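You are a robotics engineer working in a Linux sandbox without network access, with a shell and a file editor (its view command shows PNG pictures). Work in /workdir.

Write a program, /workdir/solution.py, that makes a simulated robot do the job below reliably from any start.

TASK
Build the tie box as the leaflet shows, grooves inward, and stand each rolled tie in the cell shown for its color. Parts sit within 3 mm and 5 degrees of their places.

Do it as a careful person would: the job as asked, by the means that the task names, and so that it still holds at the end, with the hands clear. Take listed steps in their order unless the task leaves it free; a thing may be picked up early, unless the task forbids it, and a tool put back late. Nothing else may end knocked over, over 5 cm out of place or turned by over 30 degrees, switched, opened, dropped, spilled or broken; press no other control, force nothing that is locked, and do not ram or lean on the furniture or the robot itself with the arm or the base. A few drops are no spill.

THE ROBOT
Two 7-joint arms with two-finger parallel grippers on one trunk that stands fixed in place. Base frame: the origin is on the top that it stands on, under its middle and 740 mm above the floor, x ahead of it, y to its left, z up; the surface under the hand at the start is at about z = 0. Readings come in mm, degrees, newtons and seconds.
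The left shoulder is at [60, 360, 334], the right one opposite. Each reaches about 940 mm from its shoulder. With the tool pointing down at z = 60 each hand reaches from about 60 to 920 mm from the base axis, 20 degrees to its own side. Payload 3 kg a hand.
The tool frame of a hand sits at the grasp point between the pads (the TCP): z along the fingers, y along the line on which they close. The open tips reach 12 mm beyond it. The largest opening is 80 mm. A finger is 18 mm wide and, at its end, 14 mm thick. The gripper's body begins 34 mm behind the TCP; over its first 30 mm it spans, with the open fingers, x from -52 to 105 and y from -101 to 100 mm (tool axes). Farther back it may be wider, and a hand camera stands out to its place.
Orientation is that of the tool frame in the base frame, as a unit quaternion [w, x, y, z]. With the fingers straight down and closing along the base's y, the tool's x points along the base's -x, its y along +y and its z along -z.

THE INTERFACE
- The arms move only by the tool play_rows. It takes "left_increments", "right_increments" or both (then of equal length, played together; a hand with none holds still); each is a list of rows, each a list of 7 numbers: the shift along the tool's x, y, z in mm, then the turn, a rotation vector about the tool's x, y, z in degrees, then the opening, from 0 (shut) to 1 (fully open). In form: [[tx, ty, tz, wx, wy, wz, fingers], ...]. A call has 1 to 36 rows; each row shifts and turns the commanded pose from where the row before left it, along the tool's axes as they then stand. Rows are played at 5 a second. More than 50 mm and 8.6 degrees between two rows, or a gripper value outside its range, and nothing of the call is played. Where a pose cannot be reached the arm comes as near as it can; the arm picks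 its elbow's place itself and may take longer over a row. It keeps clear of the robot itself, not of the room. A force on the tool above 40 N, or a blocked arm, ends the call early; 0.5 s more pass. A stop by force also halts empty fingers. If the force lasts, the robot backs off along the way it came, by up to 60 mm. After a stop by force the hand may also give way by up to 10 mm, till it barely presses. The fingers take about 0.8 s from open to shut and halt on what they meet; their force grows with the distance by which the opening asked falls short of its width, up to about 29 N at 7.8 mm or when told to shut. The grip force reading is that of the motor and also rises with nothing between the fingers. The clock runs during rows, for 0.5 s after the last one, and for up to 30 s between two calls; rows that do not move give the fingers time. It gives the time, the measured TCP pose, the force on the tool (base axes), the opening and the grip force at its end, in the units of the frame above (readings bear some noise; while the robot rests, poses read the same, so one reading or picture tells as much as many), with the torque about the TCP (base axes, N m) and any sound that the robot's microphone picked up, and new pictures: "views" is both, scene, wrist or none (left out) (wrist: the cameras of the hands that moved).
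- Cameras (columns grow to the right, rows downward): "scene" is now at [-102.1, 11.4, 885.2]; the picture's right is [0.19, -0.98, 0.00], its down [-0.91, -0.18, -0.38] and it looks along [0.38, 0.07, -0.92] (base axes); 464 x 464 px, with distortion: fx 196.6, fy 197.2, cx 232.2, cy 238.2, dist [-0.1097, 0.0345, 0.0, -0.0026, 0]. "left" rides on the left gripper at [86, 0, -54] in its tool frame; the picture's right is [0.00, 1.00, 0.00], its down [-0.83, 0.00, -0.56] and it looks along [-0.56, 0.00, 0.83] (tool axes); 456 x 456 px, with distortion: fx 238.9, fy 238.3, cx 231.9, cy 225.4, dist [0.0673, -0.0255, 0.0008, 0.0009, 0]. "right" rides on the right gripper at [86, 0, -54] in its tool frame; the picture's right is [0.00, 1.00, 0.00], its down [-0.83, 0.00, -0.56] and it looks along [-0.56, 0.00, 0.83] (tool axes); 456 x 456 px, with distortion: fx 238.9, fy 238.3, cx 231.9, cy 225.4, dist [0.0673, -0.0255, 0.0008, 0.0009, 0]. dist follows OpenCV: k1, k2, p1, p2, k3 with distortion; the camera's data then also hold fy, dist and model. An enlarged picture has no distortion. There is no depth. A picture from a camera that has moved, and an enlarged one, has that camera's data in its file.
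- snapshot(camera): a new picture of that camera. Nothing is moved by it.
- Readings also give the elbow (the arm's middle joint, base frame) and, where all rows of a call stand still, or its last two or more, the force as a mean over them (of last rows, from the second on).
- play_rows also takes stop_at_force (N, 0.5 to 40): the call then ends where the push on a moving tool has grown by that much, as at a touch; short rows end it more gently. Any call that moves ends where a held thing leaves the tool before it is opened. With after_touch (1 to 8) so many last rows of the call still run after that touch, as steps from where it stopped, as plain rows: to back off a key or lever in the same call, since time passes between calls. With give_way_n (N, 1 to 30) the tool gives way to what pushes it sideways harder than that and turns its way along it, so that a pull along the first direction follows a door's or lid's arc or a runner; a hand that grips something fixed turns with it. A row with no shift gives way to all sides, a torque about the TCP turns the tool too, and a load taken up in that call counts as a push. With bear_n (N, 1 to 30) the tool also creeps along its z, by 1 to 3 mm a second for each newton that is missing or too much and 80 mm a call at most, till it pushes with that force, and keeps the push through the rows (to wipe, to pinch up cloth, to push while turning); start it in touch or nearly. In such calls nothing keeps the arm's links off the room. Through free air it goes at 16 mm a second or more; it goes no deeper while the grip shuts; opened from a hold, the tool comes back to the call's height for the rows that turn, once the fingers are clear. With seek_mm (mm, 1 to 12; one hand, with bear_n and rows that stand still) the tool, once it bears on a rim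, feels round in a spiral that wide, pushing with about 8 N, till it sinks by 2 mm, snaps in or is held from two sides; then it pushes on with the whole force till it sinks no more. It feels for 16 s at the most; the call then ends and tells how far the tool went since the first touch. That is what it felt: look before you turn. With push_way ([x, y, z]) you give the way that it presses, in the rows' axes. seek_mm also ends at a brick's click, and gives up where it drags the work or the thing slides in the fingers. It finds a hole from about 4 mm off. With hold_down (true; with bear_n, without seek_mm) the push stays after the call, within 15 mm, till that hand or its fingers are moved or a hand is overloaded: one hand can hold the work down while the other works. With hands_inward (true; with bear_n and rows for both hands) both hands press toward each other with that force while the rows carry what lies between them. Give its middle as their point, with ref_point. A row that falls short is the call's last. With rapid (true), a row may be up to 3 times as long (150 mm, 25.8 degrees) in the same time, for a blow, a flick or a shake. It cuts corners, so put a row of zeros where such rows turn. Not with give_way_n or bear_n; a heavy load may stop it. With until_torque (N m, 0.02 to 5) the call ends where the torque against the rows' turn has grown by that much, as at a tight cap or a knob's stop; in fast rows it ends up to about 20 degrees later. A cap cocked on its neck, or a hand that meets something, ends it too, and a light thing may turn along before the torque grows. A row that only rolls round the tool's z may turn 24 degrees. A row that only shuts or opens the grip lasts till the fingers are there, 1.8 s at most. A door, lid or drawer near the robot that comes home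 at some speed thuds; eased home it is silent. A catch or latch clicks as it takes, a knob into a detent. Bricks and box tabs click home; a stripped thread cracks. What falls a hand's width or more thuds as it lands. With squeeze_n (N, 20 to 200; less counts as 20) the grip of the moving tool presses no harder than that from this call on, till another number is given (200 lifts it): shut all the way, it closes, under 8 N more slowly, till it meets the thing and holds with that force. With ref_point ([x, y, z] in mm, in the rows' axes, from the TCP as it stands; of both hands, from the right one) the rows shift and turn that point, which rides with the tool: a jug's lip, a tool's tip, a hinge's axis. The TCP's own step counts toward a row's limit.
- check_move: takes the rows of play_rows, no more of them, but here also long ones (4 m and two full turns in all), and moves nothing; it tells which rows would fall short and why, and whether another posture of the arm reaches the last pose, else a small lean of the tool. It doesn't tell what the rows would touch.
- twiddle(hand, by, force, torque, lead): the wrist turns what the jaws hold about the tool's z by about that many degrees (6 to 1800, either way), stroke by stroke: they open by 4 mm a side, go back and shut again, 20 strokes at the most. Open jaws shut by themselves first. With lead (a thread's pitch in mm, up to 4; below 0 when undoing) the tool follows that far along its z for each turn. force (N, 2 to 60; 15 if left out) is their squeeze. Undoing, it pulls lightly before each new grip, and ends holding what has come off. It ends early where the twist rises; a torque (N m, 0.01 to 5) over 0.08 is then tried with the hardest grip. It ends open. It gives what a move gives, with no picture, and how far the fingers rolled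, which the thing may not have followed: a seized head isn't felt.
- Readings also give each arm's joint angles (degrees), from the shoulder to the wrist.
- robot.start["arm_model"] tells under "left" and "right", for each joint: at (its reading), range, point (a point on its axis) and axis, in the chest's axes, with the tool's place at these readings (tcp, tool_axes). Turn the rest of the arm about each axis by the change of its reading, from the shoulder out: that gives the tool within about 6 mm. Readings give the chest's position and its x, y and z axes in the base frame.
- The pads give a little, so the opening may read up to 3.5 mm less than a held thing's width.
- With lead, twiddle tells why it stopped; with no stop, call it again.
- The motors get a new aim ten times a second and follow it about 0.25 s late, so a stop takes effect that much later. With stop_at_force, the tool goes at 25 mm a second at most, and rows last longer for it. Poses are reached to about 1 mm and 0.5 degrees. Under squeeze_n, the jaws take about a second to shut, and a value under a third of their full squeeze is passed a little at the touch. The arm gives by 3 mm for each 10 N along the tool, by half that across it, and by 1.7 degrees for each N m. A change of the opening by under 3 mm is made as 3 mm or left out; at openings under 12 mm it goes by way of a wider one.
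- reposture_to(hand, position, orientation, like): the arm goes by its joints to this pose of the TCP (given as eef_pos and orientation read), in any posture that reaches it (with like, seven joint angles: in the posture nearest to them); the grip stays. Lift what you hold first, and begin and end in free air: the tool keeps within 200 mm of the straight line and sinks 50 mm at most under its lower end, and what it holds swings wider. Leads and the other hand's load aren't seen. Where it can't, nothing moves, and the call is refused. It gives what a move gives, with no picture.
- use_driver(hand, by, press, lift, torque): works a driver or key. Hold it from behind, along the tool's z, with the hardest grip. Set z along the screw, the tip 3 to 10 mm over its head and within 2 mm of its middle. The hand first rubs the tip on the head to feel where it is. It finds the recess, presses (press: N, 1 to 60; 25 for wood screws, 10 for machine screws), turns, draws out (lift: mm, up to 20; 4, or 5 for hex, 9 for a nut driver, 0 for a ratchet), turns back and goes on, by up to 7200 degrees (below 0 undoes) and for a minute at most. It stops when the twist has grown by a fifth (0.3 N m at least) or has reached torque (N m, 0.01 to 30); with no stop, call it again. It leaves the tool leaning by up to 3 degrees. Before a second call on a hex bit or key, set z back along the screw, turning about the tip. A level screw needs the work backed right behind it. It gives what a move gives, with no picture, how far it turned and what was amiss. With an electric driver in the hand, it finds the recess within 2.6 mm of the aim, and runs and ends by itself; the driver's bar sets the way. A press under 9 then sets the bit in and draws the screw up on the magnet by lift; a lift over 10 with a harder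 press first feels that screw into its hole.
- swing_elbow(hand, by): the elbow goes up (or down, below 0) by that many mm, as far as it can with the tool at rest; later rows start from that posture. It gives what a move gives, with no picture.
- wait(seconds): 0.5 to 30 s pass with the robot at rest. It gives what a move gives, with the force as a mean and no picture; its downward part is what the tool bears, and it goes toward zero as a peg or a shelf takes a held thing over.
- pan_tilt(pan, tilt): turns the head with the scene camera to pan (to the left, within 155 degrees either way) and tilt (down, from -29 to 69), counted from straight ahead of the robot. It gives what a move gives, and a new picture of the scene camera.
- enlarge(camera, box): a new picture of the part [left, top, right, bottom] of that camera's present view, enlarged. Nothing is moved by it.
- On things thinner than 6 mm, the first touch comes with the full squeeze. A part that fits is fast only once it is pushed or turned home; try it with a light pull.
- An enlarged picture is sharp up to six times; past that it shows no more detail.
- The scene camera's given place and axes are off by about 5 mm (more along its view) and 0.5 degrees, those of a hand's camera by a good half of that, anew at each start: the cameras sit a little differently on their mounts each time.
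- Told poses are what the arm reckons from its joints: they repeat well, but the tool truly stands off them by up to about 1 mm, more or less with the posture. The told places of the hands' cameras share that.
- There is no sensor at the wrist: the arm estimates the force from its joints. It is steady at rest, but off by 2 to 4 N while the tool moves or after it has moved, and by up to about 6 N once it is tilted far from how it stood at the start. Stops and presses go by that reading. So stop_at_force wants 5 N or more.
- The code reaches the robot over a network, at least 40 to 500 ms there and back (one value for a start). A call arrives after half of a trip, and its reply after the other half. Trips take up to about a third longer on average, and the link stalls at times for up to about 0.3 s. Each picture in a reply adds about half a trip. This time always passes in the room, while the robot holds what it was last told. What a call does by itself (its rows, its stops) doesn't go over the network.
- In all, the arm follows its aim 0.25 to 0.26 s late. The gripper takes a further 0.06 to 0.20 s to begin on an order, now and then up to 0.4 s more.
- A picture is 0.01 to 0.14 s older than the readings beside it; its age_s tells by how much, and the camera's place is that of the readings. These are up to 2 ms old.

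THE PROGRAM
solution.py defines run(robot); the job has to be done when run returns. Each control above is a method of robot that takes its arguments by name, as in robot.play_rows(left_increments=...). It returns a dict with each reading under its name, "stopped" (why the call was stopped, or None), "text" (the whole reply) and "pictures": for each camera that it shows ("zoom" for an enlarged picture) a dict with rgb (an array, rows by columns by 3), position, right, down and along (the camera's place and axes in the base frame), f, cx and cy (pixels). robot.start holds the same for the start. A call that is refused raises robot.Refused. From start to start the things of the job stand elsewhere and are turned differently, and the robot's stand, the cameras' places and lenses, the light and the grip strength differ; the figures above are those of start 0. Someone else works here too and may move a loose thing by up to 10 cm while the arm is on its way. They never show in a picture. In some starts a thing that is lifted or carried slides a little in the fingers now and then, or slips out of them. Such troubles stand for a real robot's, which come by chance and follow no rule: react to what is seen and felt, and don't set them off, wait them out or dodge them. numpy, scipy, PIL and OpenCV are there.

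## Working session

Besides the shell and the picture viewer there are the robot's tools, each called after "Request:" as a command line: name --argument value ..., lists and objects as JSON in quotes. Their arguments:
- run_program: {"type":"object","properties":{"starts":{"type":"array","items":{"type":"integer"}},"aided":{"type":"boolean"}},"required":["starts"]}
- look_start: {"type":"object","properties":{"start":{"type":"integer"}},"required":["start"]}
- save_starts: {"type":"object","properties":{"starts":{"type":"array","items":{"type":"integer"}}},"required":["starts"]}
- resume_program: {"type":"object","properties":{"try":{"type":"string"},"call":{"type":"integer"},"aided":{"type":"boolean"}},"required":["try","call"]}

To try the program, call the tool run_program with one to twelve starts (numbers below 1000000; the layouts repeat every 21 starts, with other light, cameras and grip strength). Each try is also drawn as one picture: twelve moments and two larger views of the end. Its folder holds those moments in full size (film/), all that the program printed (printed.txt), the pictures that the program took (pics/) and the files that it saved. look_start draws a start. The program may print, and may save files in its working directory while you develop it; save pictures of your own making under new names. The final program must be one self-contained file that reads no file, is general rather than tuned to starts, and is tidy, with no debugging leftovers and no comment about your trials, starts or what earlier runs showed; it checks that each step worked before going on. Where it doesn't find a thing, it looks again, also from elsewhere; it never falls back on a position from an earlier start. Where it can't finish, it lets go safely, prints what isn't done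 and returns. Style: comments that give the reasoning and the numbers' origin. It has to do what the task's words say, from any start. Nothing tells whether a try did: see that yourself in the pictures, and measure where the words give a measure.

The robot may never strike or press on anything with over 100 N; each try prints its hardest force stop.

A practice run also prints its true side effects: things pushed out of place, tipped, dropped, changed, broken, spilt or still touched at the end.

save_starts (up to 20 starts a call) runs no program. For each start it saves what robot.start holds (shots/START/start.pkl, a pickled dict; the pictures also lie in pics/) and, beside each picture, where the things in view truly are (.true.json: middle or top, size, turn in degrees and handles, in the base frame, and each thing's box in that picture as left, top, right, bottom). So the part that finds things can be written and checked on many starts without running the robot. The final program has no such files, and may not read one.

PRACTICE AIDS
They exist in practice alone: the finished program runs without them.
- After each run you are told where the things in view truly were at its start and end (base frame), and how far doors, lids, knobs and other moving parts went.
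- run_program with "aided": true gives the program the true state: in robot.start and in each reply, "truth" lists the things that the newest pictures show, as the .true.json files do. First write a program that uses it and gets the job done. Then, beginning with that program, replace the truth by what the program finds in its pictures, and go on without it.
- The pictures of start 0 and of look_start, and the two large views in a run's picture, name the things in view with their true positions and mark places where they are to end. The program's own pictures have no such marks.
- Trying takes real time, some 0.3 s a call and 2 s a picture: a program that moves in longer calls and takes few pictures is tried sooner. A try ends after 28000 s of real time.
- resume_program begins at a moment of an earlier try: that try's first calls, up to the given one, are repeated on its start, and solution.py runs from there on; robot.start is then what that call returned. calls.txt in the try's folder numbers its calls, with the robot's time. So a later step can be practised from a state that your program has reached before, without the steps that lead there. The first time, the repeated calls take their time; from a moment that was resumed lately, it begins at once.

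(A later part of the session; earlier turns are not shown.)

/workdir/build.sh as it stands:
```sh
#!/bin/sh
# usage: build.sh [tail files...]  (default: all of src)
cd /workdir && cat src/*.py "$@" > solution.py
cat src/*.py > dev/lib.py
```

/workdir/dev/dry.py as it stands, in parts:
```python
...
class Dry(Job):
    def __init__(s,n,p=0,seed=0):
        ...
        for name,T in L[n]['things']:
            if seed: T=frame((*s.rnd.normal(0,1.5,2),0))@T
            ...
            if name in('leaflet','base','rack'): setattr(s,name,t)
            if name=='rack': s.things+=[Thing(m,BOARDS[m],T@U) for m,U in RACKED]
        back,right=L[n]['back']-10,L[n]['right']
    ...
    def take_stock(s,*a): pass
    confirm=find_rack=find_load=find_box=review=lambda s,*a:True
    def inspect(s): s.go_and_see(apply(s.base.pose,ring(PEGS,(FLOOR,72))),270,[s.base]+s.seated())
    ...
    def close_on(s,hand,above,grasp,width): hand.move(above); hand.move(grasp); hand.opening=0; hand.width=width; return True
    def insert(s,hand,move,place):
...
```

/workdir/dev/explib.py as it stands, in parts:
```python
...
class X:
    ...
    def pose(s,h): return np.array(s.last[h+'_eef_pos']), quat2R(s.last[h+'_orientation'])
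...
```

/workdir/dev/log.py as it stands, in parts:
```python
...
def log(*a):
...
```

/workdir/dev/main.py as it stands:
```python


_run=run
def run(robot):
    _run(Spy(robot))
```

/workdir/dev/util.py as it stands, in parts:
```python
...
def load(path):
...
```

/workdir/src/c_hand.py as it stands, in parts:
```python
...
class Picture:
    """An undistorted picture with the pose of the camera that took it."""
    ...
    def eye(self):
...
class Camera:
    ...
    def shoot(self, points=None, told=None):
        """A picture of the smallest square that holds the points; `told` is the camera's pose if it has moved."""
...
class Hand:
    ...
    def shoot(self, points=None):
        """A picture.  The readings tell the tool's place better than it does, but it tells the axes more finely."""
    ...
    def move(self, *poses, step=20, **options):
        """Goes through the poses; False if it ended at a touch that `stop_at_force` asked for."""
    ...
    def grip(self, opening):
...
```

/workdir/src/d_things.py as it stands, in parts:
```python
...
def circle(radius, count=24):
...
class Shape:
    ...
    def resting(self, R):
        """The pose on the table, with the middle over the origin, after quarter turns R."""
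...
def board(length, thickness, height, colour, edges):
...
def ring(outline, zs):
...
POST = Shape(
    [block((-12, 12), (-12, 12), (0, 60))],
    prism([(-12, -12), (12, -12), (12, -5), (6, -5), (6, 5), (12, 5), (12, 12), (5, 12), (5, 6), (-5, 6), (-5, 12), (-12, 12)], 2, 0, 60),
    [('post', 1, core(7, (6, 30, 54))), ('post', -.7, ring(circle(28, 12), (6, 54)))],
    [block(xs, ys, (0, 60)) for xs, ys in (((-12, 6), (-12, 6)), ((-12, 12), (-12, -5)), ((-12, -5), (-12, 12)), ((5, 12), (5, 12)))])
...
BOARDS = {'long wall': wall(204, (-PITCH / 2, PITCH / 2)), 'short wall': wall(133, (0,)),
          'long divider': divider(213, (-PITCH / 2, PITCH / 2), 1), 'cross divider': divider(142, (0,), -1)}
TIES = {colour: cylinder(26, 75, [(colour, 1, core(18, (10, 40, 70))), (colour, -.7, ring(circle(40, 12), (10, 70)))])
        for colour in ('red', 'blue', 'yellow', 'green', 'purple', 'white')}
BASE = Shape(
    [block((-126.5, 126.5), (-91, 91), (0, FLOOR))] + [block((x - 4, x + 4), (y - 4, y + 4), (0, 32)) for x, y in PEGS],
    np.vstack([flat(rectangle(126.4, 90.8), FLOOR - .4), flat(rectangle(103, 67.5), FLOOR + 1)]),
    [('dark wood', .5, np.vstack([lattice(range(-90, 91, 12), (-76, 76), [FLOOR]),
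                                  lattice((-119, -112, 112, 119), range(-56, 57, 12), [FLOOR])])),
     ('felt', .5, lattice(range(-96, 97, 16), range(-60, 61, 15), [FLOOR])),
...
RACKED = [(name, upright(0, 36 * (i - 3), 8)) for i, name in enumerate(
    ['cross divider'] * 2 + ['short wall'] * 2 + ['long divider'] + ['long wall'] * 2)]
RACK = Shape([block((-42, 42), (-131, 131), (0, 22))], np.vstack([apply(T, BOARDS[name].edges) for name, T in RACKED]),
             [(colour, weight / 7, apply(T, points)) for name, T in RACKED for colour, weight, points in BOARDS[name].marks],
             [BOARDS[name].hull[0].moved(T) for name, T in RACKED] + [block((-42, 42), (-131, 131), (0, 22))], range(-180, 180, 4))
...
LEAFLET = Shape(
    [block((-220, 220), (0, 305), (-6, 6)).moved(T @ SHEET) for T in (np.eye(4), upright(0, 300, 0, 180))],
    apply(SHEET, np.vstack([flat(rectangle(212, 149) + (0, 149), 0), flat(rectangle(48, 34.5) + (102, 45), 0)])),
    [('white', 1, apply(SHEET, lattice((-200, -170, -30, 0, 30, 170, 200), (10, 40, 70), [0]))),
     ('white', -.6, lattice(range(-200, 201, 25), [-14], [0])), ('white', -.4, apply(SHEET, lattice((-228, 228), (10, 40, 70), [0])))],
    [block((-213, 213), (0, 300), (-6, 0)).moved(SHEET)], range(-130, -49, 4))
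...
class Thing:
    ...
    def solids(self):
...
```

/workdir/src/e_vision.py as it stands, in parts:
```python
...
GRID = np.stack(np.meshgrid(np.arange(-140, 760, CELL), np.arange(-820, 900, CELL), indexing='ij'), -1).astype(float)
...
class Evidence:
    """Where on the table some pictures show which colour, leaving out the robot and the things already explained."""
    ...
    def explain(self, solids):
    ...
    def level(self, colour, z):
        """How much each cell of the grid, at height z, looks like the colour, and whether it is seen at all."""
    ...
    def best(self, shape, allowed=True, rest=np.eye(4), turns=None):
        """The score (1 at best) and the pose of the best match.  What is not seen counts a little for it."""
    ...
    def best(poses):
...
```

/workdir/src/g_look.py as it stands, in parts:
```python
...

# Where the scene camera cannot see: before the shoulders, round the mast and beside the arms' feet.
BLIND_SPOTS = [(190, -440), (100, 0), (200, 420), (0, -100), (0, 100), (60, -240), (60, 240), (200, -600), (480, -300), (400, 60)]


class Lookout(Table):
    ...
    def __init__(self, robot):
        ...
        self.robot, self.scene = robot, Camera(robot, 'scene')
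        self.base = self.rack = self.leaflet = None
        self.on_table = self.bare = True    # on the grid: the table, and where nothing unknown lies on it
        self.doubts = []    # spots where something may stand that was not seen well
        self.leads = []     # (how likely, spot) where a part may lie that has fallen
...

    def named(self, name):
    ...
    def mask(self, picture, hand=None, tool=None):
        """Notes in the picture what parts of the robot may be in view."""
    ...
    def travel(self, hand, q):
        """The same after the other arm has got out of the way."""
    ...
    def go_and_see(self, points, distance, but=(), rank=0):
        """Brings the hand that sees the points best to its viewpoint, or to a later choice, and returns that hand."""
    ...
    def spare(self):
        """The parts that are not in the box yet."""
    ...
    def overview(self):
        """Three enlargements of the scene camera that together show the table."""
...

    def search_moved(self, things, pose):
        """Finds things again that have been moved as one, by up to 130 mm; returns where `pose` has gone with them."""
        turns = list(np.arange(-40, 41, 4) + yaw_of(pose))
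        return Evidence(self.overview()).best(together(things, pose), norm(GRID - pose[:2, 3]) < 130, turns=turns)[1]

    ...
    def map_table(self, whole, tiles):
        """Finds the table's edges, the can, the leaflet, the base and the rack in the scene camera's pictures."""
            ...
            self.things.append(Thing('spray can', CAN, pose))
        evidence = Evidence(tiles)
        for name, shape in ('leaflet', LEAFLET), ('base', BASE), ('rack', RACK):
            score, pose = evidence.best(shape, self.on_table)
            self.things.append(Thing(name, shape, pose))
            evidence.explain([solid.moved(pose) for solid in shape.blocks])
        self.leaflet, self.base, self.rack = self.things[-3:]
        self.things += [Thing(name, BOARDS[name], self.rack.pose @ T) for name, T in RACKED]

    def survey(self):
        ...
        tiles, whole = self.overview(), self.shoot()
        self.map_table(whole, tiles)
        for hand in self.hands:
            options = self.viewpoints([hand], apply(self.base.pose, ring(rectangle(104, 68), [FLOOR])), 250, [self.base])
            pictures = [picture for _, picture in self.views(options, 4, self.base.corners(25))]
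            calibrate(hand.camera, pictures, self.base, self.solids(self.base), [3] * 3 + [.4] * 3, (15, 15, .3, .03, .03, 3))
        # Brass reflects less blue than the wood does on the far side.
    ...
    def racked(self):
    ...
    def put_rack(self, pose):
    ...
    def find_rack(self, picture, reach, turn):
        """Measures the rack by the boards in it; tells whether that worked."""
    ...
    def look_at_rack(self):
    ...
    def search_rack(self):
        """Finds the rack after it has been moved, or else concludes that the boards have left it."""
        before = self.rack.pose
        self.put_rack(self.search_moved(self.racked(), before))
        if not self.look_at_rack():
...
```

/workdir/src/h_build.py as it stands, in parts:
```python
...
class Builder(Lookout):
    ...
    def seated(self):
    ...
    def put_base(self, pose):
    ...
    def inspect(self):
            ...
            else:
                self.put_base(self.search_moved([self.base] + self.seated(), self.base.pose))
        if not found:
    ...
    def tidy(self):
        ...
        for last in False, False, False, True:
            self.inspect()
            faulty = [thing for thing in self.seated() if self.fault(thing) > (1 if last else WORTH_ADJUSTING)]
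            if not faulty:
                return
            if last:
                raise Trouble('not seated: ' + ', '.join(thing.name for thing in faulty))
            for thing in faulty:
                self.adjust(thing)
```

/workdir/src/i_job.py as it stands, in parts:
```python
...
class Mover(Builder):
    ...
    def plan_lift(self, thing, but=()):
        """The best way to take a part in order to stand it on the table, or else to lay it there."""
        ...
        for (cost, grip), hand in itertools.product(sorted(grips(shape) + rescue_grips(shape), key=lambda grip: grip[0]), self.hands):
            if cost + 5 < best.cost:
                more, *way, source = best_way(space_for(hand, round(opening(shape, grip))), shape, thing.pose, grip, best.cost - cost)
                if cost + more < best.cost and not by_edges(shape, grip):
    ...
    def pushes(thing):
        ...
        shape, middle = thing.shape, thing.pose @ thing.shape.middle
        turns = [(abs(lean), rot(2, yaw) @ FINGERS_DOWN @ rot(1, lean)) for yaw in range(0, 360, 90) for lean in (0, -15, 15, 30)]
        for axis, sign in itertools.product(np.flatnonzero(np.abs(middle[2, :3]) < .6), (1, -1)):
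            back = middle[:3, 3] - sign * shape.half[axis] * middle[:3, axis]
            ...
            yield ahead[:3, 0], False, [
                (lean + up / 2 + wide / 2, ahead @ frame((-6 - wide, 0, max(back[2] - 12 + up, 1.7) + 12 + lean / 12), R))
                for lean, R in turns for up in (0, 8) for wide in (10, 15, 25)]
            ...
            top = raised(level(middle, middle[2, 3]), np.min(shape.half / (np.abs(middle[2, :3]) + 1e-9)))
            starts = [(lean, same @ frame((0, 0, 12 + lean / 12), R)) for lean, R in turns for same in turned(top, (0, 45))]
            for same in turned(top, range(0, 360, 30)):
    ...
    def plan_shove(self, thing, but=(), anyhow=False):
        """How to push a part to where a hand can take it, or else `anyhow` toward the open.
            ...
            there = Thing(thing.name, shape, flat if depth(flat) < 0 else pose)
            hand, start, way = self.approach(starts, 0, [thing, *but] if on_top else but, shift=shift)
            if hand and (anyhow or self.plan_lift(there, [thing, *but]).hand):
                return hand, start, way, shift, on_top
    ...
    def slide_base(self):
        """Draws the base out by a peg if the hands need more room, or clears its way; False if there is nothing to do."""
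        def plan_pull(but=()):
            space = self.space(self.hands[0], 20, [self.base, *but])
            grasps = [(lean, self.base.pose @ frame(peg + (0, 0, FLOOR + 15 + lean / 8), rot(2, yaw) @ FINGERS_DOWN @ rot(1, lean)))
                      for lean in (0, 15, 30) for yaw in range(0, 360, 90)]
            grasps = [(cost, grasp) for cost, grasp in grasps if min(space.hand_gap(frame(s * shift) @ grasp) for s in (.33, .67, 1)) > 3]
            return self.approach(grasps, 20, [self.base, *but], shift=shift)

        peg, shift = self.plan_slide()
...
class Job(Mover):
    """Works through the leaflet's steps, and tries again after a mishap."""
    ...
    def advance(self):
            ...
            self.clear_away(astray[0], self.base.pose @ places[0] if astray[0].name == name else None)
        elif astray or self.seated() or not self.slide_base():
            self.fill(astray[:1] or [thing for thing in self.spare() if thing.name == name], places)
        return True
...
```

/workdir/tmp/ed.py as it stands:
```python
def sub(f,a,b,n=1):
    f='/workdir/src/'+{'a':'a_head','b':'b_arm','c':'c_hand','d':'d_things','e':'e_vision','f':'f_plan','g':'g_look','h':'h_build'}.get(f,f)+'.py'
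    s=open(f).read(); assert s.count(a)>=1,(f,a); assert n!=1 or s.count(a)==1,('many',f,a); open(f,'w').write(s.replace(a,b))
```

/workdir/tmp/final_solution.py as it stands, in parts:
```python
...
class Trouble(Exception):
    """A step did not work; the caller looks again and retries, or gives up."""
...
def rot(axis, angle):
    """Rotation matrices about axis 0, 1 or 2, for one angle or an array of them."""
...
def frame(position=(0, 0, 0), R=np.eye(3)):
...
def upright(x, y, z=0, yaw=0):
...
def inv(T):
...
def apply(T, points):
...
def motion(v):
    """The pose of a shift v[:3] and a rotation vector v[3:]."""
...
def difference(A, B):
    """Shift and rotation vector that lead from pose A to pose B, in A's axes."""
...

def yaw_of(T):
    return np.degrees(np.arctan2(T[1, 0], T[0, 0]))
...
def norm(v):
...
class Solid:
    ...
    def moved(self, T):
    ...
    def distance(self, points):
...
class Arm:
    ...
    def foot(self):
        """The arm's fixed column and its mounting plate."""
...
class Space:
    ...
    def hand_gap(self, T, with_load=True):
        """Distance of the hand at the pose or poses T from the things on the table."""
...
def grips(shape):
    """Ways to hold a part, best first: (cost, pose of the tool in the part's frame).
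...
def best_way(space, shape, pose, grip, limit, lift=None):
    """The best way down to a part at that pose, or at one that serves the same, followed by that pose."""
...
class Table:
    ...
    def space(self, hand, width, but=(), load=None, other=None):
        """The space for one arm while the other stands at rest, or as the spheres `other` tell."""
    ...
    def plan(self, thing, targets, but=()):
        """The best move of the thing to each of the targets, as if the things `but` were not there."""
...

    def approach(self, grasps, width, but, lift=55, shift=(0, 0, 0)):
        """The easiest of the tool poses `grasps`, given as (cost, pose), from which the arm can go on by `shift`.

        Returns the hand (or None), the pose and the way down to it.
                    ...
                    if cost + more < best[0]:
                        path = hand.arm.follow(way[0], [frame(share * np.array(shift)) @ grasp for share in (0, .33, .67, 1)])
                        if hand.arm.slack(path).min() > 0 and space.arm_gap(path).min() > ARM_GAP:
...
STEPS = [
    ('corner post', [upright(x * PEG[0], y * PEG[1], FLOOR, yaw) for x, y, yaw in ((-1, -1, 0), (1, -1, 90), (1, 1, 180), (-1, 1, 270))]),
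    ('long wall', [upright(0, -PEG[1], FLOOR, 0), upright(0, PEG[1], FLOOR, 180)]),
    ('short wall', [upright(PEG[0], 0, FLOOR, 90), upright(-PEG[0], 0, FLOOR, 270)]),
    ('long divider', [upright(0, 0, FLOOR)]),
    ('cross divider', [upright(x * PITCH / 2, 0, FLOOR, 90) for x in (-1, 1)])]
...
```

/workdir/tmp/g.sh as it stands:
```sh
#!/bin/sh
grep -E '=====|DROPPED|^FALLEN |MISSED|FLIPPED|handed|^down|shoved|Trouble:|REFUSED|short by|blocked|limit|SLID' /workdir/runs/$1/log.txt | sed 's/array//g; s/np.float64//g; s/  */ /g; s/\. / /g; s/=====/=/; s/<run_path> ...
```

```bash
cd /workdir && ./build.sh dev/log.py dev/main.py && cat > tmp/t20.py <<'EOF'
import sys,pickle,builtins; sys.path.insert(0,'/workdir/dev')
builtins.log=print
from util import *; from truth import *; from lib import *
class Rb:
    class Refused(Exception): pass
    start=start(20)
j=Job(Rb())
for h in j.hands: h.q=h.rest
P=lambda n,c:Picture(load(f'/workdir/runs/039_start20/pics/{n:03d}_zoom.png'),green=c.green)
ps=[j.mask(P(n,j.scene)) for n in(10,11,12,13)]
j.map_table(ps[3],ps[:3])
for t in j.things[:4]: print(t.name,t.pose[:2,3],yaw_of(t.pose))
e=Evidence(ps[:3]); 
for nm,sh in ('base',BASE),('rack',RACK),('leaflet',LEAFLET): print(nm,e.best(sh,j.on_table)[0])
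e.explain(j.solids())
more=[(c,e.best(TIES[c],j.on_table)) for c in('purple','white')]; print([(c,round(s,2),T[:2,3]) for c,(s,T) in more])
p=P(59,j.hands[0].camera); s,T=Evidence([p]).best(RACK,j.on_table); print('hand',s,T[:2,3],yaw_of(T))
s,T=Evidence([p]).best(RACK,j.on_table,turns=list(range(120,180,4))); print('flipped',s,T[:2,3],yaw_of(T))
s,T=Evidence(ps[:3]+[p]).best(RACK,j.on_table); print('all',s,T[:2,3],yaw_of(T))
L=pickle.load(open('/workdir/dev/layouts.pkl','rb'))
th=[('base',upright(233,252,0,-88)),('rack',upright(136,575,0,-25)),('leaflet',j.leaflet.pose),('can',j.things[0].pose)]+[(c,T) for c,(s,T) in more]
th+=[('post',upright(x,y,0,a)) for x,y,a in((60,215,-10),(398,258,86),(414,149,116),(50,137,52))]+[(c,upright(x,y)) for c,x,y in(('red',314,7),('blue',404,-127),('yellow',64,-98),('green',257,-172))]
xs,ys=GRID[j.on_table].T
d=dict(things=th,back=xs.max()+14,right=ys.min()-4)
if isinstance(L,dict): L[20]=d
else: L[20:]=[d]
pickle.dump(L,open('/workdir/dev/layouts.pkl','wb')); print(type(L),d['back'],d['right'])
EOF
python tmp/t20.py && OMP_NUM_THREADS=1 python dev/dry.py 0 0 20; sed 's/  */ /g' tmp/dry/0.0_0_20.txt | grep '====\|again' | cut -c1-140 | head -50
```

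```text
table -140.0 676.0 -440.0 680.0
spray can [ 580. -340.] 0.0
leaflet [464. 252.] -90.0
base [232. 256.] -88.0
rack [232. 252.] 176.0
base 0.8881313800811768
rack 0.2559305429458618
leaflet 0.9277328252792358
[('purple', 0.81, array([116.,   8.])), ('white', 0.77, array([388., 344.]))]
hand 0.4922265112400055 [132. 572.] -24.000000000000004
flipped 0.32723772525787354 [ 60. 412.] 156.0
all 0.4676588177680969 [132. 572.] -24.000000000000004
<class 'dict'> 682.0 -440.0
20 ok | drops 0 aside 4 slide 2 shove 0 trouble 0 sum 739 [156] ['  64.91 -146.24    0.  '] 37s
===== slide [108.5 73. 0. ] [ 64.91 -146.24 0. ]
===== set aside red tie ('left', 0, array([ 0., 0., 66.]), array([ 0., 0., -1.]))
===== set down red tie left [ 400. -260.] -30.00000000000003 tilt 0
===== slide [108.5 73. 0. ] [ 64.91 -146.24 0. ]
===== corner post left 2 lean 0 [ 0. 0. 51.] [108.5 -73. ] [ 23. 5. 7. 154. -2. 21. 58.] [ 84. 0. -18. 156. 0. 24. -23.]
===== corner post right 2 lean 0 [ 0. 0. 51.] [108.5 73. ] [ 63. 43. -3. 89. 2. 48. -26.] [ 52. 10. -3. 142. 1. 28. -44.]
===== corner post right 27 lean 0 [ 0. 0. 51.] [-108.5 73. ] [ 20. 42. 68. 133. -60. 47. -101.] [ 60. 33. 2. 104. -2. 43. 61.]
===== corner post right 45 lean -10 [ 0. 0. 52.04] [-108.5 -73. ] [ 57. 27. 31. 127. -37. 24. 37.] [ 74. 24. 1. 120. -18. 35. 88.]
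===== long wall left 49 lean 0 [16. 0. 40.] [ 0. 73.] [-70. -6. 4. 168. 1. 18. 88.] [ 47. -3. -10. 158. -1. 24. -50.]
===== long wall left 82 lean 20 [-16. 0. 40.] [ 0. -73.] [-41. -11. -31. 169. -57. 31. -44.] [ 62. -10. -3. 164. -14. 45. -17.]
===== short wall left 93 lean 0 [19.5 0. 40. ] [108.5 0. ] [ 9. 12. -85. 158. -150. -24. 52.] [ 63. 5. -8. 148. 2. 27. 55.]
===== short wall left 156 lean 20 [-19.5 0. 40. ] [-108.5 0. ] [-105. 8. -1. 159. -148. -30. -161.] [ 20. -10. 7. 163. 15. 45. 16.]
===== long divider left 85 lean 10 [-20.5 0. 36. ] [0. 0.] [ -60. 10. -22. 151. -148. -26. -137.] [ 57. -8. -11. 163. -15. 33. -29.]
===== set aside cross divider None
===== set aside cross divider ('left', 148, array([-59., 0., 37.]), array([ 0.5 , -0.37, -0.78]))
===== set down cross divider left [420. 560.] -149.99999999999997 tilt 0
===== cross divider left 24 lean 0 [-15. 0. 36.] [35.5 0. ] [ -29. 5. 0. 157. -0. 18. -179.] [ 66. -2. -17. 159. -2. 23. 52.]
===== set aside cross divider ('left', 233, array([59., 0., 48.]), array([-0.5 , 0.37, -0.78]))
===== set down cross divider left [420. 560.] 29.999999999999996 tilt 0
===== cross divider left 37 lean 20 [27. 0. 36.] [-35.5 0. ] [-32. 10. 3. 145. -0. 45. 1.] [ 35. -9. 7. 163. 22. 42. 25.]
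===== green tie left 30 lean 20 [ 0. 0. 68.05] [-71. 35.5] [ 67. 23. -1. 120. 30. 44. 58.] [ 31. -12. -0. 155. 7. 56. 13.]
===== purple tie right 27 lean 20 [ 0. 0. 68.05] [ 0. 35.5] [ 79. -1. -1. 156. 36. 35. 46.] [ 67. 14. -3. 124. -24. 51. -56.]
===== white tie left 26 lean 20 [ 0. 0. 68.05] [71. 35.5] [ 8. -4. -1. 158. -18. 43. -23.] [ 55. 4. -6. 136. 3. 60. 4.]
===== red tie right 19 lean 10 [ 0. 0. 67.04] [-71. -35.5] [ 16. -3. -0. 158. 0. 35. 1.] [ 65. 15. 3. 125. 14. 37. 100.]
===== blue tie right 12 lean 0 [ 0. 0. 66.] [ 0. -35.5] [ 36. 3. -2. 154. 0. 24. -101.] [ 70. 7. -3. 136. 1. 37. -86.]
===== yellow tie left 23 lean 20 [ 0. 0. 68.05] [ 71. -35.5] [ 85. 12. 1. 137. 23. 45. 37.] [ 52. -12. 2. 159. 37. 35. 70.]
```

```bash
cd /workdir && cat > tmp/e4.py <<'EOF'
from ed import sub
sub('g', """# Where the scene camera cannot see: before the shoulders, round the mast and beside the arms' feet.
BLIND_SPOTS = [(190, -440), (100, 0), (200, 420), (0, -100), (0, 100), (60, -240), (60, 240), (200, -600), (480, -300), (400, 60)]
""", """# Where the scene camera cannot see: behind the arms, before the shoulders, round the mast and beside the arms' feet.
BEHIND_ARMS = [(150, 570), (200, -600)]
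BLIND_SPOTS = [(190, -440), (100, 0), (200, 420), (0, -100), (0, 100), (60, -240), (60, 240), (480, -300), (400, 60)] + BEHIND_ARMS
""")
sub('g', '''    def search_moved(self, things, pose):
        """Finds things again that have been moved as one, by up to 130 mm; returns where `pose` has gone with them."""
        turns = list(np.arange(-40, 41, 4) + yaw_of(pose))
        return Evidence(self.overview()).best(''', '''    def wide_view(self, spot):
        return self.shoot(self.go_and_see(ring(circle(110, 8) + spot, [60]), 380))

    @staticmethod
    def search_moved(pictures, things, pose):
        """Finds things again that have been moved as one, by up to 130 mm; returns where `pose` has gone with them."""
        turns = list(np.arange(-40, 41, 4) + yaw_of(pose))
        return Evidence(pictures).best(''')
sub('g', """self.search_moved(self.racked(), before)""", """self.search_moved([self.wide_view(self.rack.spot)] + self.overview(), self.racked(), before)""")
sub('h', """self.search_moved([self.base] + self.seated(), self.base.pose)""", """self.search_moved(self.overview(), [self.base] + self.seated(), self.base.pose)""")
sub('g', """        evidence = Evidence(tiles)
        for name, shape in ('leaflet', LEAFLET), ('base', BASE), ('rack', RACK):
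            score, pose = evidence.best(shape, self.on_table)
            self.things.append(Thing(name, shape, pose))
            evidence.explain([solid.moved(pose) for solid in shape.blocks])
""", """        evidence, allowed = Evidence(tiles), self.on_table
        for name, shape in ('leaflet', LEAFLET), ('base', BASE), ('rack', RACK):
            pose = evidence.best(shape, allowed)[1]
            self.things.append(Thing(name, shape, pose))
            evidence.explain([solid.moved(pose) for solid in shape.blocks])
            allowed = allowed & (norm(GRID - pose[:2, 3]) > 100)
""")
sub('g', """        self.map_table(whole, tiles)
        self.base.pose = measured
        if not self.look_at_rack():
            raise Trouble('cannot find the rack')
""", """        for spot in [None] + BEHIND_ARMS + [self.rack.spot]:    # an arm may hide the rack from the scene camera
            tiles += [] if spot is None else [self.wide_view(spot)]
            self.map_table(whole, tiles)
            self.base.pose = measured
            if self.look_at_rack():
                return
        raise Trouble('cannot find the rack')
""")
EOF
cd tmp && python e4.py && cd .. && ./build.sh dev/log.py dev/main.py && sed -i '/^L=pickle/,$d' tmp/t20.py && echo "j.map_table(ps[3],ps[:3]+[j.mask(p)])
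for t in j.things[:4]: print(t.name,t.pose[:2,3],yaw_of(t.pose))
for s in BEHIND_ARMS: print(s,len(j.viewpoints(j.hands,ring(circle(110, 8) + s, [60]), 380)))" >> tmp/t20.py && python tmp/t20.py; ls runs/039_start73/pics | tail -30 | grep png | tr '\n' ' '; ls runs/039_start73/film
```

```text
table -140.0 676.0 -440.0 680.0
spray can [ 580. -340.] 0.0
leaflet [464. 252.] -90.0
base [232. 256.] -88.0
rack [  96. -392.] 56.0
base 0.8881313800811768
rack 0.2559305429458618
leaflet 0.9277328252792358
[('purple', 0.81, array([116.,   8.])), ('white', 0.77, array([388., 344.]))]
hand 0.4922265112400055 [132. 572.] -24.000000000000004
flipped 0.32723772525787354 [ 60. 412.] 156.0
all 0.4676588177680969 [132. 572.] -24.000000000000004
table -140.0 676.0 -440.0 680.0
spray can [ 580. -340.] 0.0
leaflet [464. 252.] -90.0
base [232. 256.] -88.0
rack [132. 572.] -24.000000000000004
(150, 570) 48
(200, -600) 5
646_zoom.png 650_zoom.png 653_zoom.png 656_zoom.png 664_zoom.png 665_zoom.png 677_zoom.png 682_zoom.png 688_zoom.png 693_zoom.png 698_zoom.png 704_zoom.png 709_zoom.png 715_zoom.png 720_zoom.png 00_0s.png
01_43s.png
02_89s.png
03_129s.png
04_181s.png
05_255s.png
06_406s.png
07_557s.png
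08_694s.png
09_814s.png
10_1027s.png
11_1147s.png
```

Request:
run_program --starts '[20,73]'

```text
start 20: the program ran to its end; ended at 2720 s after 1340 calls; force stops 0; side effects: none; picture: runs/041_start20/film.png
truly, at the start (base frame, mm): tie box base middle [233.0, 252.0, 16.0], turned -88.0 degrees; corner post middle [60.0, 215.0, 30.0], turned -10.0 degrees; corner post middle [398.0, 258.0, 30.0], turned 86.0 degrees; corner post middle [414.0, 149.0, 30.0], turned 116.0 degrees; corner post middle [50.0, 137.0, 30.0], turned 52.0 degrees; long wall middle [182.0, 673.0, 33.0], turned -25.0 degrees; long wall middle [167.0, 640.0, 33.0], turned -25.0 degrees; long divider middle [151.0, 608.0, 31.0], turned -25.0 degrees; short wall middle [136.0, 575.0, 33.0], turned -25.0 degrees; short wall middle [120.0, 543.0, 33.0], turned -25.0 degrees; cross divider middle [105.0, 510.0, 31.0], turned -25.0 degrees; cross divider middle [90.0, 478.0, 31.0], turned -25.0 degrees; red silk tie middle [314.0, 7.0, 38.0], turned -71.0 degrees; blue silk tie middle [404.0, -127.0, 38.0], turned -30.0 degrees; yellow silk tie middle [64.0, -98.0, 38.0], turned 48.0 degrees; green silk tie middle [257.0, -172.0, 38.0], turned 40.0 degrees
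truly, at the end (base frame, mm): tie box base middle [292.0, 108.0, 16.0], turned -89.0 degrees; corner post middle [367.0, 1.0, 48.0], turned 91.0 degrees; corner post middle [363.0, 218.0, 48.0], turned -179.0 degrees; corner post middle [221.0, -2.0, 48.0], turned 2.0 degrees; corner post middle [217.0, 215.0, 48.0], turned -91.0 degrees; long wall middle [365.0, 110.0, 43.0], turned 91.0 degrees; long wall middle [218.0, 107.0, 43.0], turned -89.0 degrees; long divider middle [292.0, 109.0, 41.0], turned 91.0 degrees; short wall middle [294.0, 0.0, 43.0], turned 1.0 degrees; short wall middle [290.0, 217.0, 43.0], turned -179.0 degrees; cross divider middle [102.0, 501.0, 31.0], turned -22.0 degrees; cross divider middle [89.0, 468.0, 31.0], turned -22.0 degrees; red silk tie middle [398.0, -260.0, 38.0], turned -86.0 degrees; blue silk tie middle [404.0, -127.0, 38.0], turned -30.0 degrees; yellow silk tie middle [64.0, -98.0, 38.0], turned 48.0 degrees; green silk tie middle [257.0, -172.0, 38.0], turned 40.0 degrees
the right arm cannot go there: it falls short; looking again
the right arm was stopped: stopped (right hand): the held thing left the tool; the commanded pose is now the measured one; looking again
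the left arm was stopped: stopped in row 3 (left hand): the held thing left the tool; the commanded pose is now the measured one; looking again
the left arm cannot go there: it falls short; looking again
the left arm cannot go there: it falls short; looking again
the left arm cannot go there: it falls short; looking again
the left arm cannot go there: it falls short; looking again
the left arm was stopped: stopped in row 3 (left hand): the held thing left the tool; the commanded pose is now the measured one; looking again
Giving up: no part has gone in for a long time.  Not done: 2 x cross divider, 1 x green tie, 1 x purple tie, 1 x white tie, 1 x red tie, 1 x blue tie, 1 x yellow tie.

start 73: the program ran to its end; ended at 1070 s after 803 calls; force stops 0; side effects: none; picture: runs/041_start73/film.png
truly, at the start (base frame, mm): tie box base middle [270.0, 206.0, 16.0], turned -97.0 degrees; corner post middle [256.0, -5.0, 30.0], turned 164.0 degrees; corner post middle [438.0, -53.0, 30.0], turned 95.0 degrees; corner post middle [86.0, 183.0, 30.0], turned -39.0 degrees; corner post middle [222.0, -165.0, 30.0], turned 162.0 degrees; long wall middle [419.0, 611.0, 33.0], turned -14.0 degrees; long wall middle [411.0, 576.0, 33.0], turned -14.0 degrees; long divider middle [402.0, 541.0, 31.0], turned -14.0 degrees; short wall middle [393.0, 506.0, 33.0], turned -14.0 degrees; short wall middle [384.0, 471.0, 33.0], turned -14.0 degrees; cross divider middle [375.0, 436.0, 31.0], turned -14.0 degrees; cross divider middle [366.0, 401.0, 31.0], turned -14.0 degrees; red silk tie middle [212.0, -276.0, 38.0], turned -179.0 degrees; blue silk tie middle [144.0, 1.0, 38.0], turned 104.0 degrees; yellow silk tie middle [349.0, -314.0, 38.0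], turned 135.0 degrees; green silk tie middle [300.0, -211.0, 38.0], turned 54.0 degrees
truly, at the end (base frame, mm): tie box base middle [300.0, 178.0, 16.0], turned -96.0 degrees; corner post middle [384.0, 278.0, 48.0], turned 174.0 degrees; corner post middle [239.0, 294.0, 48.0], turned -96.0 degrees; corner post middle [216.0, 78.0, 48.0], turned -6.0 degrees; corner post middle [361.0, 63.0, 48.0], turned 83.0 degrees; long wall middle [373.0, 171.0, 43.0], turned 84.0 degrees; long wall middle [227.0, 187.0, 43.0], turned -96.0 degrees; long divider middle [300.0, 179.0, 41.0], turned -96.0 degrees; short wall middle [312.0, 287.0, 43.0], turned 174.0 degrees; short wall middle [289.0, 71.0, 43.0], turned -6.0 degrees; cross divider middle [304.0, 214.0, 41.0], turned -7.0 degrees; cross divider middle [297.0, 143.0, 41.0], turned -6.0 degrees; red silk tie middle [272.0, 253.0, 56.0], turned 55.0 degrees; blue silk tie middle [265.0, 182.0, 56.0], turned -82.0 degrees; yellow silk tie middle [256.0, 112.0, 56.0], turned 174.0 degrees; green silk tie middle [343.0, 245.0, 56.0], turned -140.0 degrees
the left arm was stopped: stopped in row 3 (left hand): the held thing left the tool; the commanded pose is now the measured one; looking again
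the right arm was stopped: stopped (right hand): the held thing left the tool; the commanded pose is now the measured one; looking again
The box is built and each tie stands in its cell.
```

```bash
cd /workdir; tmp/g.sh 041_start20 150 | awk '/= long divider/,0' | grep -v 'joints allow' | head -48
```

```text
= long divider left 87 lean 30 [-6.5 0 36 ] [0 0.] [-113 -12 36 171 58 44 25.] [ 83 2 -29 151 -20 55 -20.]
= set aside cross divider None
= set aside cross divider ('left', 148, ([59., 0., 37.]), ([-0.5 , 0.37, -0.78]))
MISSED [-0.03 0.13 -0.46 0.04 -0.27 -0.27]
FALLEN cross divider 0.20 (([104.01, 508.9 , 31.48]), ([-0.01, 0.07, 1 ]), (155.62000323707528))
= set aside cross divider None
= set aside cross divider ('left', 150, ([-59., 0., 37.]), ([ 0.5 , -0.37, -0.78]))
FALLEN cross divider 0.23 (([ 88.63, 474.77, 29.99]), ([ 0., -0., 1.]), (-24.427378042621037))
FALLEN cross divider 0.16 False
FALLEN cross divider 0.19 (([104.12, 508.45, 29.81]), ([ 0 , -0.07, 1 ]), (-24.423621014491385))
= set aside cross divider None
= set aside cross divider ('left', 143, ([-59., 0., 37.]), ([ 0.5 , -0.37, -0.78]))
MISSED [-0.39 -0.58 0.19 -0.03 -0.17 0.11]
FALLEN cross divider 0.22 (([102.91, 506.02, 29.65]), ([ 0.01, -0 , 1 ]), (-23.999638229555966))
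= set aside cross divider None
= set aside cross divider ('left', 155, ([-59., 0., 37.]), ([ 0.5 , -0.37, -0.78]))
MISSED [-0.34 -0.26 -0.22 -0.22 -0.06 -0.13]
FALLEN cross divider 0.14 (([103.11, 504.52, 30.84]), ([-0 , 0.09, 1 ]), (157.0864546641288))
= set aside cross divider None
= set aside cross divider ('left', 156, ([-59., 0., 37.]), ([ 0.5 , -0.37, -0.78]))
MISSED [-0.48 -0.02 -0.16 0.01 -0.05 -0.1 ]
FALLEN cross divider 0.21 (([101.85, 501.03, 29.66]), ([-0., 0., 1.]), (157.6424443148465))
= set aside cross divider None
= set aside cross divider ('left', 216, ([59., 0., 37.]), ([-0.5 , -0.37, -0.78]))
#791 t1513 rows l 4 [159.7 484.2 60.2] F [-1.1 -1.8 -0.6] T [ 0.15 -0.07 -0.2 ] w 23.4 left hand out of reach, approached as far as the arm can: row 4
Trouble: the left arm cannot go there: it falls short
= set aside cross divider None
= set aside cross divider ('left', 248, ([-19.67, 0 , 48 ]), ([ 0.5 , -0.37, -0.78]))
#810 t1555 rows l 4 [ 85.2 511.8 62.3] F [ 0.3 0.2 -1.6] T [-0.14 -0.05 0.08] w 23.4 left hand out of reach, approached as far as the arm can: row 4 (
Trouble: the left arm cannot go there: it falls short
#813 t1562 rows l 4 [ 85.2 511 107.4] F [ 0.3 -1.1 -3.1] T [-0.11 -0.2 -0.17] w 23.4 left hand out of reach, approached as far as the arm can: row 4 (
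= set aside cross divider None
= set aside cross divider ('left', 258, ([ 0., 0., 48.]), ([ 0.5 , -0.37, -0.78]))
#828 t1596 rows l 4 [106.1 511.2 79.5] F [ 0.4 -0.7 0.4] T [ 0.03 0.03 -0.07] w 23.4 left hand out of reach, approached as far as the arm can: row 3 (
Trouble: the left arm cannot go there: it falls short
#831 t1602 rows l 3 [106.6 511 106.3] F [-1.8 -0.2 -2.6] T [ 0.01 -0.31 -0.02] w 23.4 left hand out of reach, approached as far as the arm can: row 3 
= set aside cross divider None
= set aside cross divider ('left', 283, ([-39.33, 0 , 48 ]), ([ 0.5 , 0.37, -0.78]))
#848 t1638 rows l 4 [142.5 496.9 81.4] F [ 0.1 2 -0.6] T [-0.12 0.01 -0.01] w 23.4 left hand out of reach, approached as far as the arm can: row 3 (ro
Trouble: the left arm cannot go there: it falls short
= set aside cross divider None
= set aside cross divider None
= set aside white tie ('right', 13, ([ 0., 0., 66.]), ([ 0., 0., -1.]))
= set down white tie right [520 -80.] -59.99999999999999 tilt 0
down [-0.07 0.66 0 ] [0.9 1.9 1.9]
= set aside cross divider None
= set aside cross divider None
= set aside purple tie ('left', 32, ([ 0 , 0 , 68.05]), ([-0.34, 0 , -0.94]))
```

```bash
cd /workdir && cat > tmp/t21.py <<'EOF'
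import sys; sys.path.insert(0,'/workdir/dev')
from dry import *
print=builtins.print
def pickcost(j,shape,pose,but):
    best=np.inf
    for hand in j.hands:
        sp=j.space(hand,shape.thickness+7,but)
        for c,g in grips(shape):
            if c+5<best: best=min(best,c+best_way(sp,shape,pose,g,best-c)[0])
    return best
j=Dry(20); but=j.racked()+[j.rack,j.base]
t0=time.time()
for th in(-22,-11,0,11,22):
    row=[]
    for nm,M in (('s0',upright(0,0,0,th)),('turn,pull40',upright(0,0,0,th)@frame((0,40,0))),('pull40,turn',upright(0,40,0,th))):
        row.append((nm,[float(np.round(pickcost(j,BOARDS[n],j.rack.pose@M@T,but))) for n,T in RACKED[:4]]))
    print(th,row,flush=True)
print(time.time()-t0)
for n in range(20):
    j=Dry(n); but=j.racked()+[j.rack,j.base]; print(n,[float(np.round(pickcost(j,BOARDS[m],j.rack.pose@T,but))) for m,T in RACKED],flush=True)
EOF
python tmp/t21.py
```

```text
-22 [('s0', [120.0, 106.0, 91.0, 67.0]), ('turn,pull40', [105.0, 81.0, 66.0, 54.0]), ('pull40,turn', [95.0, 76.0, 65.0, 51.0])]
-11 [('s0', [inf, 131.0, 94.0, 66.0]), ('turn,pull40', [126.0, 74.0, 66.0, 58.0]), ('pull40,turn', [123.0, 76.0, 66.0, 57.0])]
0 [('s0', [inf, inf, 113.0, 67.0]), ('turn,pull40', [inf, 91.0, 67.0, 63.0]), ('pull40,turn', [inf, 91.0, 67.0, 63.0])]
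11 [('s0', [inf, 224.0, 114.0, 65.0]), ('turn,pull40', [216.0, 99.0, 66.0, 63.0]), ('pull40,turn', [165.0, 99.0, 65.0, 62.0])]
22 [('s0', [152.0, 124.0, 82.0, 60.0]), ('turn,pull40', [122.0, 76.0, 60.0, 58.0]), ('pull40,turn', [103.0, 73.0, 57.0, 56.0])]
13.258774995803833
0 [25.0, 30.0, 29.0, 30.0, 43.0, 44.0, 39.0]
1 [60.0, 75.0, 67.0, 61.0, 59.0, 57.0, 48.0]
2 [77.0, 58.0, 59.0, 44.0, 39.0, 18.0, 7.0]
3 [51.0, 51.0, 46.0, 44.0, 55.0, 46.0, 40.0]
4 [16.0, 23.0, 20.0, 23.0, 39.0, 38.0, 32.0]
5 [0.0, 1.0, 3.0, 1.0, 0.0, 1.0, 10.0]
6 [50.0, 47.0, 43.0, 38.0, 46.0, 38.0, 29.0]
7 [42.0, 41.0, 37.0, 32.0, 43.0, 35.0, 28.0]
8 [11.0, 22.0, 18.0, 14.0, 12.0, 8.0, 1.0]
9 [1.0, 3.0, 5.0, 14.0, 18.0, 50.0, 63.0]
10 [23.0, 16.0, 11.0, 5.0, 4.0, 0.0, 0.0]
11 [44.0, 41.0, 36.0, 33.0, 43.0, 31.0, 22.0]
12 [33.0, 47.0, 51.0, 43.0, 48.0, 36.0, 22.0]
13 [27.0, 50.0, 56.0, 60.0, 58.0, 56.0, 45.0]
14 [57.0, 55.0, 47.0, 39.0, 46.0, 35.0, 23.0]
15 [113.0, 79.0, 68.0, 55.0, 56.0, 41.0, 20.0]
16 [29.0, 28.0, 21.0, 20.0, 25.0, 18.0, 9.0]
17 [36.0, 49.0, 42.0, 35.0, 45.0, 30.0, 19.0]
18 [87.0, 60.0, 59.0, 51.0, 50.0, 36.0, 17.0]
19 [27.0, 27.0, 23.0, 24.0, 31.0, 26.0, 16.0]
```

```bash
cd /workdir && cat > tmp/t73.py <<'EOF'
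import sys; sys.path.insert(0,'/workdir/dev')
from dry import *
print=builtins.print
j=Dry(10); j.put_base(upright(325,212,0,-96))
posts=j.named('corner post')
pl=[p for p in STEPS[0][1] if norm((j.base.pose@p)[:2,3]-(264,327))>20]
for t,p in zip(posts,pl): t.place=t.seat=p
j.put_base(j.base.pose); t=posts[3]
t0=time.time()
for xy in((186,343),(170,300),(175,400),(130,255)):
    row=[]
    for yaw in range(0,180,30):
        t.pose=upright(*xy,0,yaw)@POST.resting(rot(1,90))
        m=j.plan_lift(t)
        if m.hand: row.append(f'lift {m.hand.name[0]}{m.cost:.0f}'); continue
        s=j.plan_shove(t); a=''
        if not s: s=j.plan_shove(t,(),True); a='any '
        row.append(f'{a}shove {s[0].name[0]}{"T"*s[4]}{np.degrees(np.arccos(-s[1][2,2])):.0f}' if s else '--')
    print(xy,row,flush=True)
print(time.time()-t0)
EOF
export OMP_NUM_THREADS=1; python tmp/t73.py
cat > tmp/e5.py <<'EOF'
from ed import sub
sub('a', '''def yaw_of(T):''', '''def stages(A, B):
    """The motion that takes pose A to pose B, in four even stages from none to all of it."""
    return np.array([A @ motion(share * difference(A, B)) @ inv(A) for share in np.linspace(0, 1, 4)])


def yaw_of(T):''')
sub('f', '''    def approach(self, grasps, width, but, lift=55, shift=(0, 0, 0)):
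        """The easiest of the tool poses `grasps`, given as (cost, pose), from which the arm can go on by `shift`.
''', '''    def approach(self, grasps, width, but, lift=55, onward=np.eye(4)[None]):
        """The easiest of the tool poses `grasps`, given as (cost, pose), from which the arm can follow the stages `onward`.
''')
sub('f', "[frame(share * np.array(shift)) @ grasp for share in (0, .33, .67, 1)]", "onward @ grasp")
sub('i_job', "but, shift=shift)\n            if hand and", "but, onward=stages(frame(), frame(shift)))\n            if hand and")
sub('i_job', """            hand, start, way = self.approach(starts, 0, [thing, *but] if on_top else but,""", """            hand, start, way = self.approach(starts, 0, [thing, *but] if on_top else but,""")
sub('i_job', """            space = self.space(self.hands[0], 20, [self.base, *but])
""", """            space, onward = self.space(self.hands[0], 20, [self.base, *but]), stages(frame(), frame(shift))
""")
sub('i_job', """            grasps = [(cost, grasp) for cost, grasp in grasps if min(space.hand_gap(frame(s * shift) @ grasp) for s in (.33, .67, 1)) > 3]
            return self.approach(grasps, 20, [self.base, *but], shift=shift)
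""", """            grasps = [(cost, grasp) for cost, grasp in grasps if space.hand_gap(onward[1:] @ grasp).min() > 3]
            return self.approach(grasps, 20, [self.base, *but], onward=onward)
""")
sub('i_job', "for lean in (0, -15, 15, 30)]\n        for axis", "for lean in (0, -15, 15, 30, 60)]\n        for axis")
sub('i_job', "1.7) + 12 + lean / 12), R))", "1.7) + 12 + min(lean, 30) / 12), R))")
sub('i_job', "frame((0, 0, 12 + lean / 12), R))", "frame((0, 0, 12 + min(lean, 30) / 12), R))")
sub('i_job', """            if cost + 5 < best.cost:
                more, *way, source""", """            if cost + 5 < best.cost and not (thing in self.racked() and abs(grip[2, 1]) > .1):    # a slot lets no board swing
                more, *way, source""")
sub('i_job', """        self.inspect()
        return True


# ----""", '''        self.inspect()
        return True

    def plan_rack_shift(self):
        """A pose of the rack in which the hands get at all its boards, if they do not now; else None.

        It stays within 42 mm and 22 degrees of where the rack stood, since the task allows 50 mm and 30 degrees.
        """
        def cost_of_taking(board, pose):    # and of putting it back
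            there = Thing(board.name, board.shape, pose @ inv(self.rack.pose) @ board.pose)
            return self.plan(there, [there.pose], [self.rack] + self.spare())[0].cost

        def allowed(pose):
            off, points = difference(self.rack_home, pose), apply(pose, RACK.edges[:, 0])
            solids = self.solids(self.rack, *self.racked()) + self.hands[0].arm.foot() + self.hands[1].arm.foot()
            return norm(off[:3]) < 42 and norm(off[3:]) < 22 and min(solid.distance(points).min() for solid in solids) > 9

        boards = [board for board in self.racked() if np.isinf(cost_of_taking(board, self.rack.pose))]
        # It moves square to the boards, since they would slide along their slots.
        poses = [self.rack.pose @ upright(0, 0, 0, turn / 2) @ upright(0, shift, 0, turn / 2)
                 for shift in range(-40, 41, 20) for turn in range(-20, 21, 10) if boards]
        cost, pose = min([(max(cost_of_taking(board, pose) for board in boards), pose) for pose in filter(allowed, poses)],
                         key=lambda option: option[0], default=(np.inf, None))
        return pose if cost < np.inf else None

    def shift_rack(self):
        """Draws and turns the rack a little by one of its boards if it stands too near an arm's foot; False if it does not."""
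        pose, boards = self.plan_rack_shift(), self.racked()
        if pose is None:
            return False
        width, onward = max(board.shape.thickness for board in boards) + 7, stages(self.rack.pose, pose)
        grasps = [(cost, board.pose @ grip) for board in boards for cost, grip in grips(board.shape)]
        hand, grasp, (posture, above) = self.approach(grasps, width, boards, onward=onward)
        log('===== shift rack', difference(self.rack.pose, pose), hand and (hand.name, grasp[:3, 3], posture))  #D
        if hand is None:
            return False
        hand.grip(width)
        self.travel(hand, posture)
        before = self.rack.pose
        if self.find_rack(self.shoot(hand), 4, 1):
            grasp, above = self.rack.pose @ inv(before) @ [grasp, above]
            handle = min(boards, key=lambda board: board.solids[0].distance(grasp[:3, 3]))
            if self.close_on(hand, above, grasp, handle.shape.thickness):
                hand.move(*onward @ grasp, step=6, stop_at_force=18)
                self.put_rack(level(hand.pose @ inv(grasp) @ self.rack.pose))
                hand.grip(width)
                hand.move(frame((above - grasp)[:3, 3]) @ hand.aim)
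        if not self.look_at_rack():
            self.search_rack()
        return True


# ----''')
sub('i_job', """        elif astray or self.seated() or not self.slide_base():
""", """        elif astray or not (self.shift_rack() if name in BOARDS else not self.seated() and self.slide_base()):
""")
sub('g', """            if self.look_at_rack():
                return
""", """            if self.look_at_rack():
                self.rack_home = self.rack.pose
                return
""")
sub('g', """        self.base = self.rack = self.leaflet = None
""", """        self.base = self.rack = self.leaflet = None
        self.rack_home = None    # where the rack stood at first
""")
EOF
cd tmp && python e5.py && cd .. && sed -i "s/if name=='rack': s.things+=/if name=='rack': s.rack_home=T; s.things+=/; s/confirm=find_rack=/confirm=look_at_rack=find_rack=/" dev/dry.py && ./build.sh dev/log.py dev/main.py && (python tmp/t73.py > tmp/o73.txt 2>&1 & python dev/dry.py 0 0 20; wait; cat tmp/o73.txt; sed 's/  */ /g' tmp/dry/0.0_0_20.txt | grep '====\|again' | cut -c1-150 | sed -n 9,18p)
```

```text
(186, 343) ['lift r114', '--', 'lift l171', 'any shove l15', 'lift l453', 'lift r402']
(170, 300) ['lift r84', 'lift l160', '--', '--', 'lift r390', 'lift r389']
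(175, 400) ['lift l97', 'lift l98', 'lift l137', '--', '--', 'lift l456']
(130, 255) ['--', '--', '--', 'lift r394', 'lift l463', 'lift l402']
49.17544388771057
20 ok | drops 0 aside 1 slide 2 shove 0 trouble 0 sum 769 [114] ['  64.91 -146.24    0.  '] 55s
(186, 343) ['lift r114', 'shove lT60', 'lift l171', 'shove lT60', 'lift l453', 'lift r402']
(170, 300) ['lift r84', 'lift l160', 'shove lT60', 'shove rT60', 'lift r390', 'lift r389']
(175, 400) ['lift l97', 'lift l98', 'lift l137', 'shove lT60', 'shove lT60', 'lift l456']
(130, 255) ['shove lT60', 'any shove lT60', 'shove lT60', 'lift r394', 'lift l463', 'lift l402']
19.233717918395996
===== shift rack [ 6.95 39.39 0. 0. 0. -20. ] ('left', array([167.14, 679.64, 48. ]), array([-62.95, -3.86, -9.15, 167.35, -2.17, 16.47, -95. ]))
===== long wall left 34 lean 0 [16. 0. 40.] [ 0. 73.] [-57. -2. -2. 163. -0. 20. 76.] [ 47. -3. -10. 158. -1. 24. -50.]
===== long wall left 67 lean 20 [-16. 0. 40.] [ 0. -73.] [-22. -7. -46. 164. -64. 26. -53.] [ 62. -10. -3. 164. -14. 45. -17.]
===== short wall left 91 lean 0 [-19.5 0. 40. ] [108.5 0. ] [ -9. 13. -76. 155. -150. -25. -158.] [ 52. 2. 6. 152. -1. 26. -119.]
===== short wall left 93 lean 30 [22.5 0. 40. ] [-108.5 0. ] [-84. -11. 10. 169. 41. 45. 25.] [ 31. -10. -5. 164. 16. 54. 16.]
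===== long divider left 53 lean 20 [-20.5 0. 36. ] [0. 0.] [-76. -7. 10. 168. 39. 33. 34.] [ 63. -4. -14. 157. -20. 44. -23.]
===== cross divider left 104 lean 0 [-27. 0. 36.] [35.5 0. ] [ -10. 11. -83. 160. -149. -22. 13.] [ 39. -1. 8. 158. 0. 24. -131.]
===== cross divider left 114 lean -10 [-27. 0. 36.] [-35.5 0. ] [ -47. 10. -58. 160. -150. -27. 1.] [ 26. -6. 12. 161. 14. 33. -152.]
===== green tie left 30 lean 20 [ 0. 0. 68.05] [-71. 35.5] [ 67. 23. -1. 120. 30. 44. 58.] [ 31. -12. -0. 155. 7. 56. 13.]
===== purple tie right 27 lean 20 [ 0. 0. 68.05] [ 0. 35.5] [ 79. -1. -1. 156. 36. 35. 46.] [ 67. 14. -3. 124. -24. 51. -56.]
```

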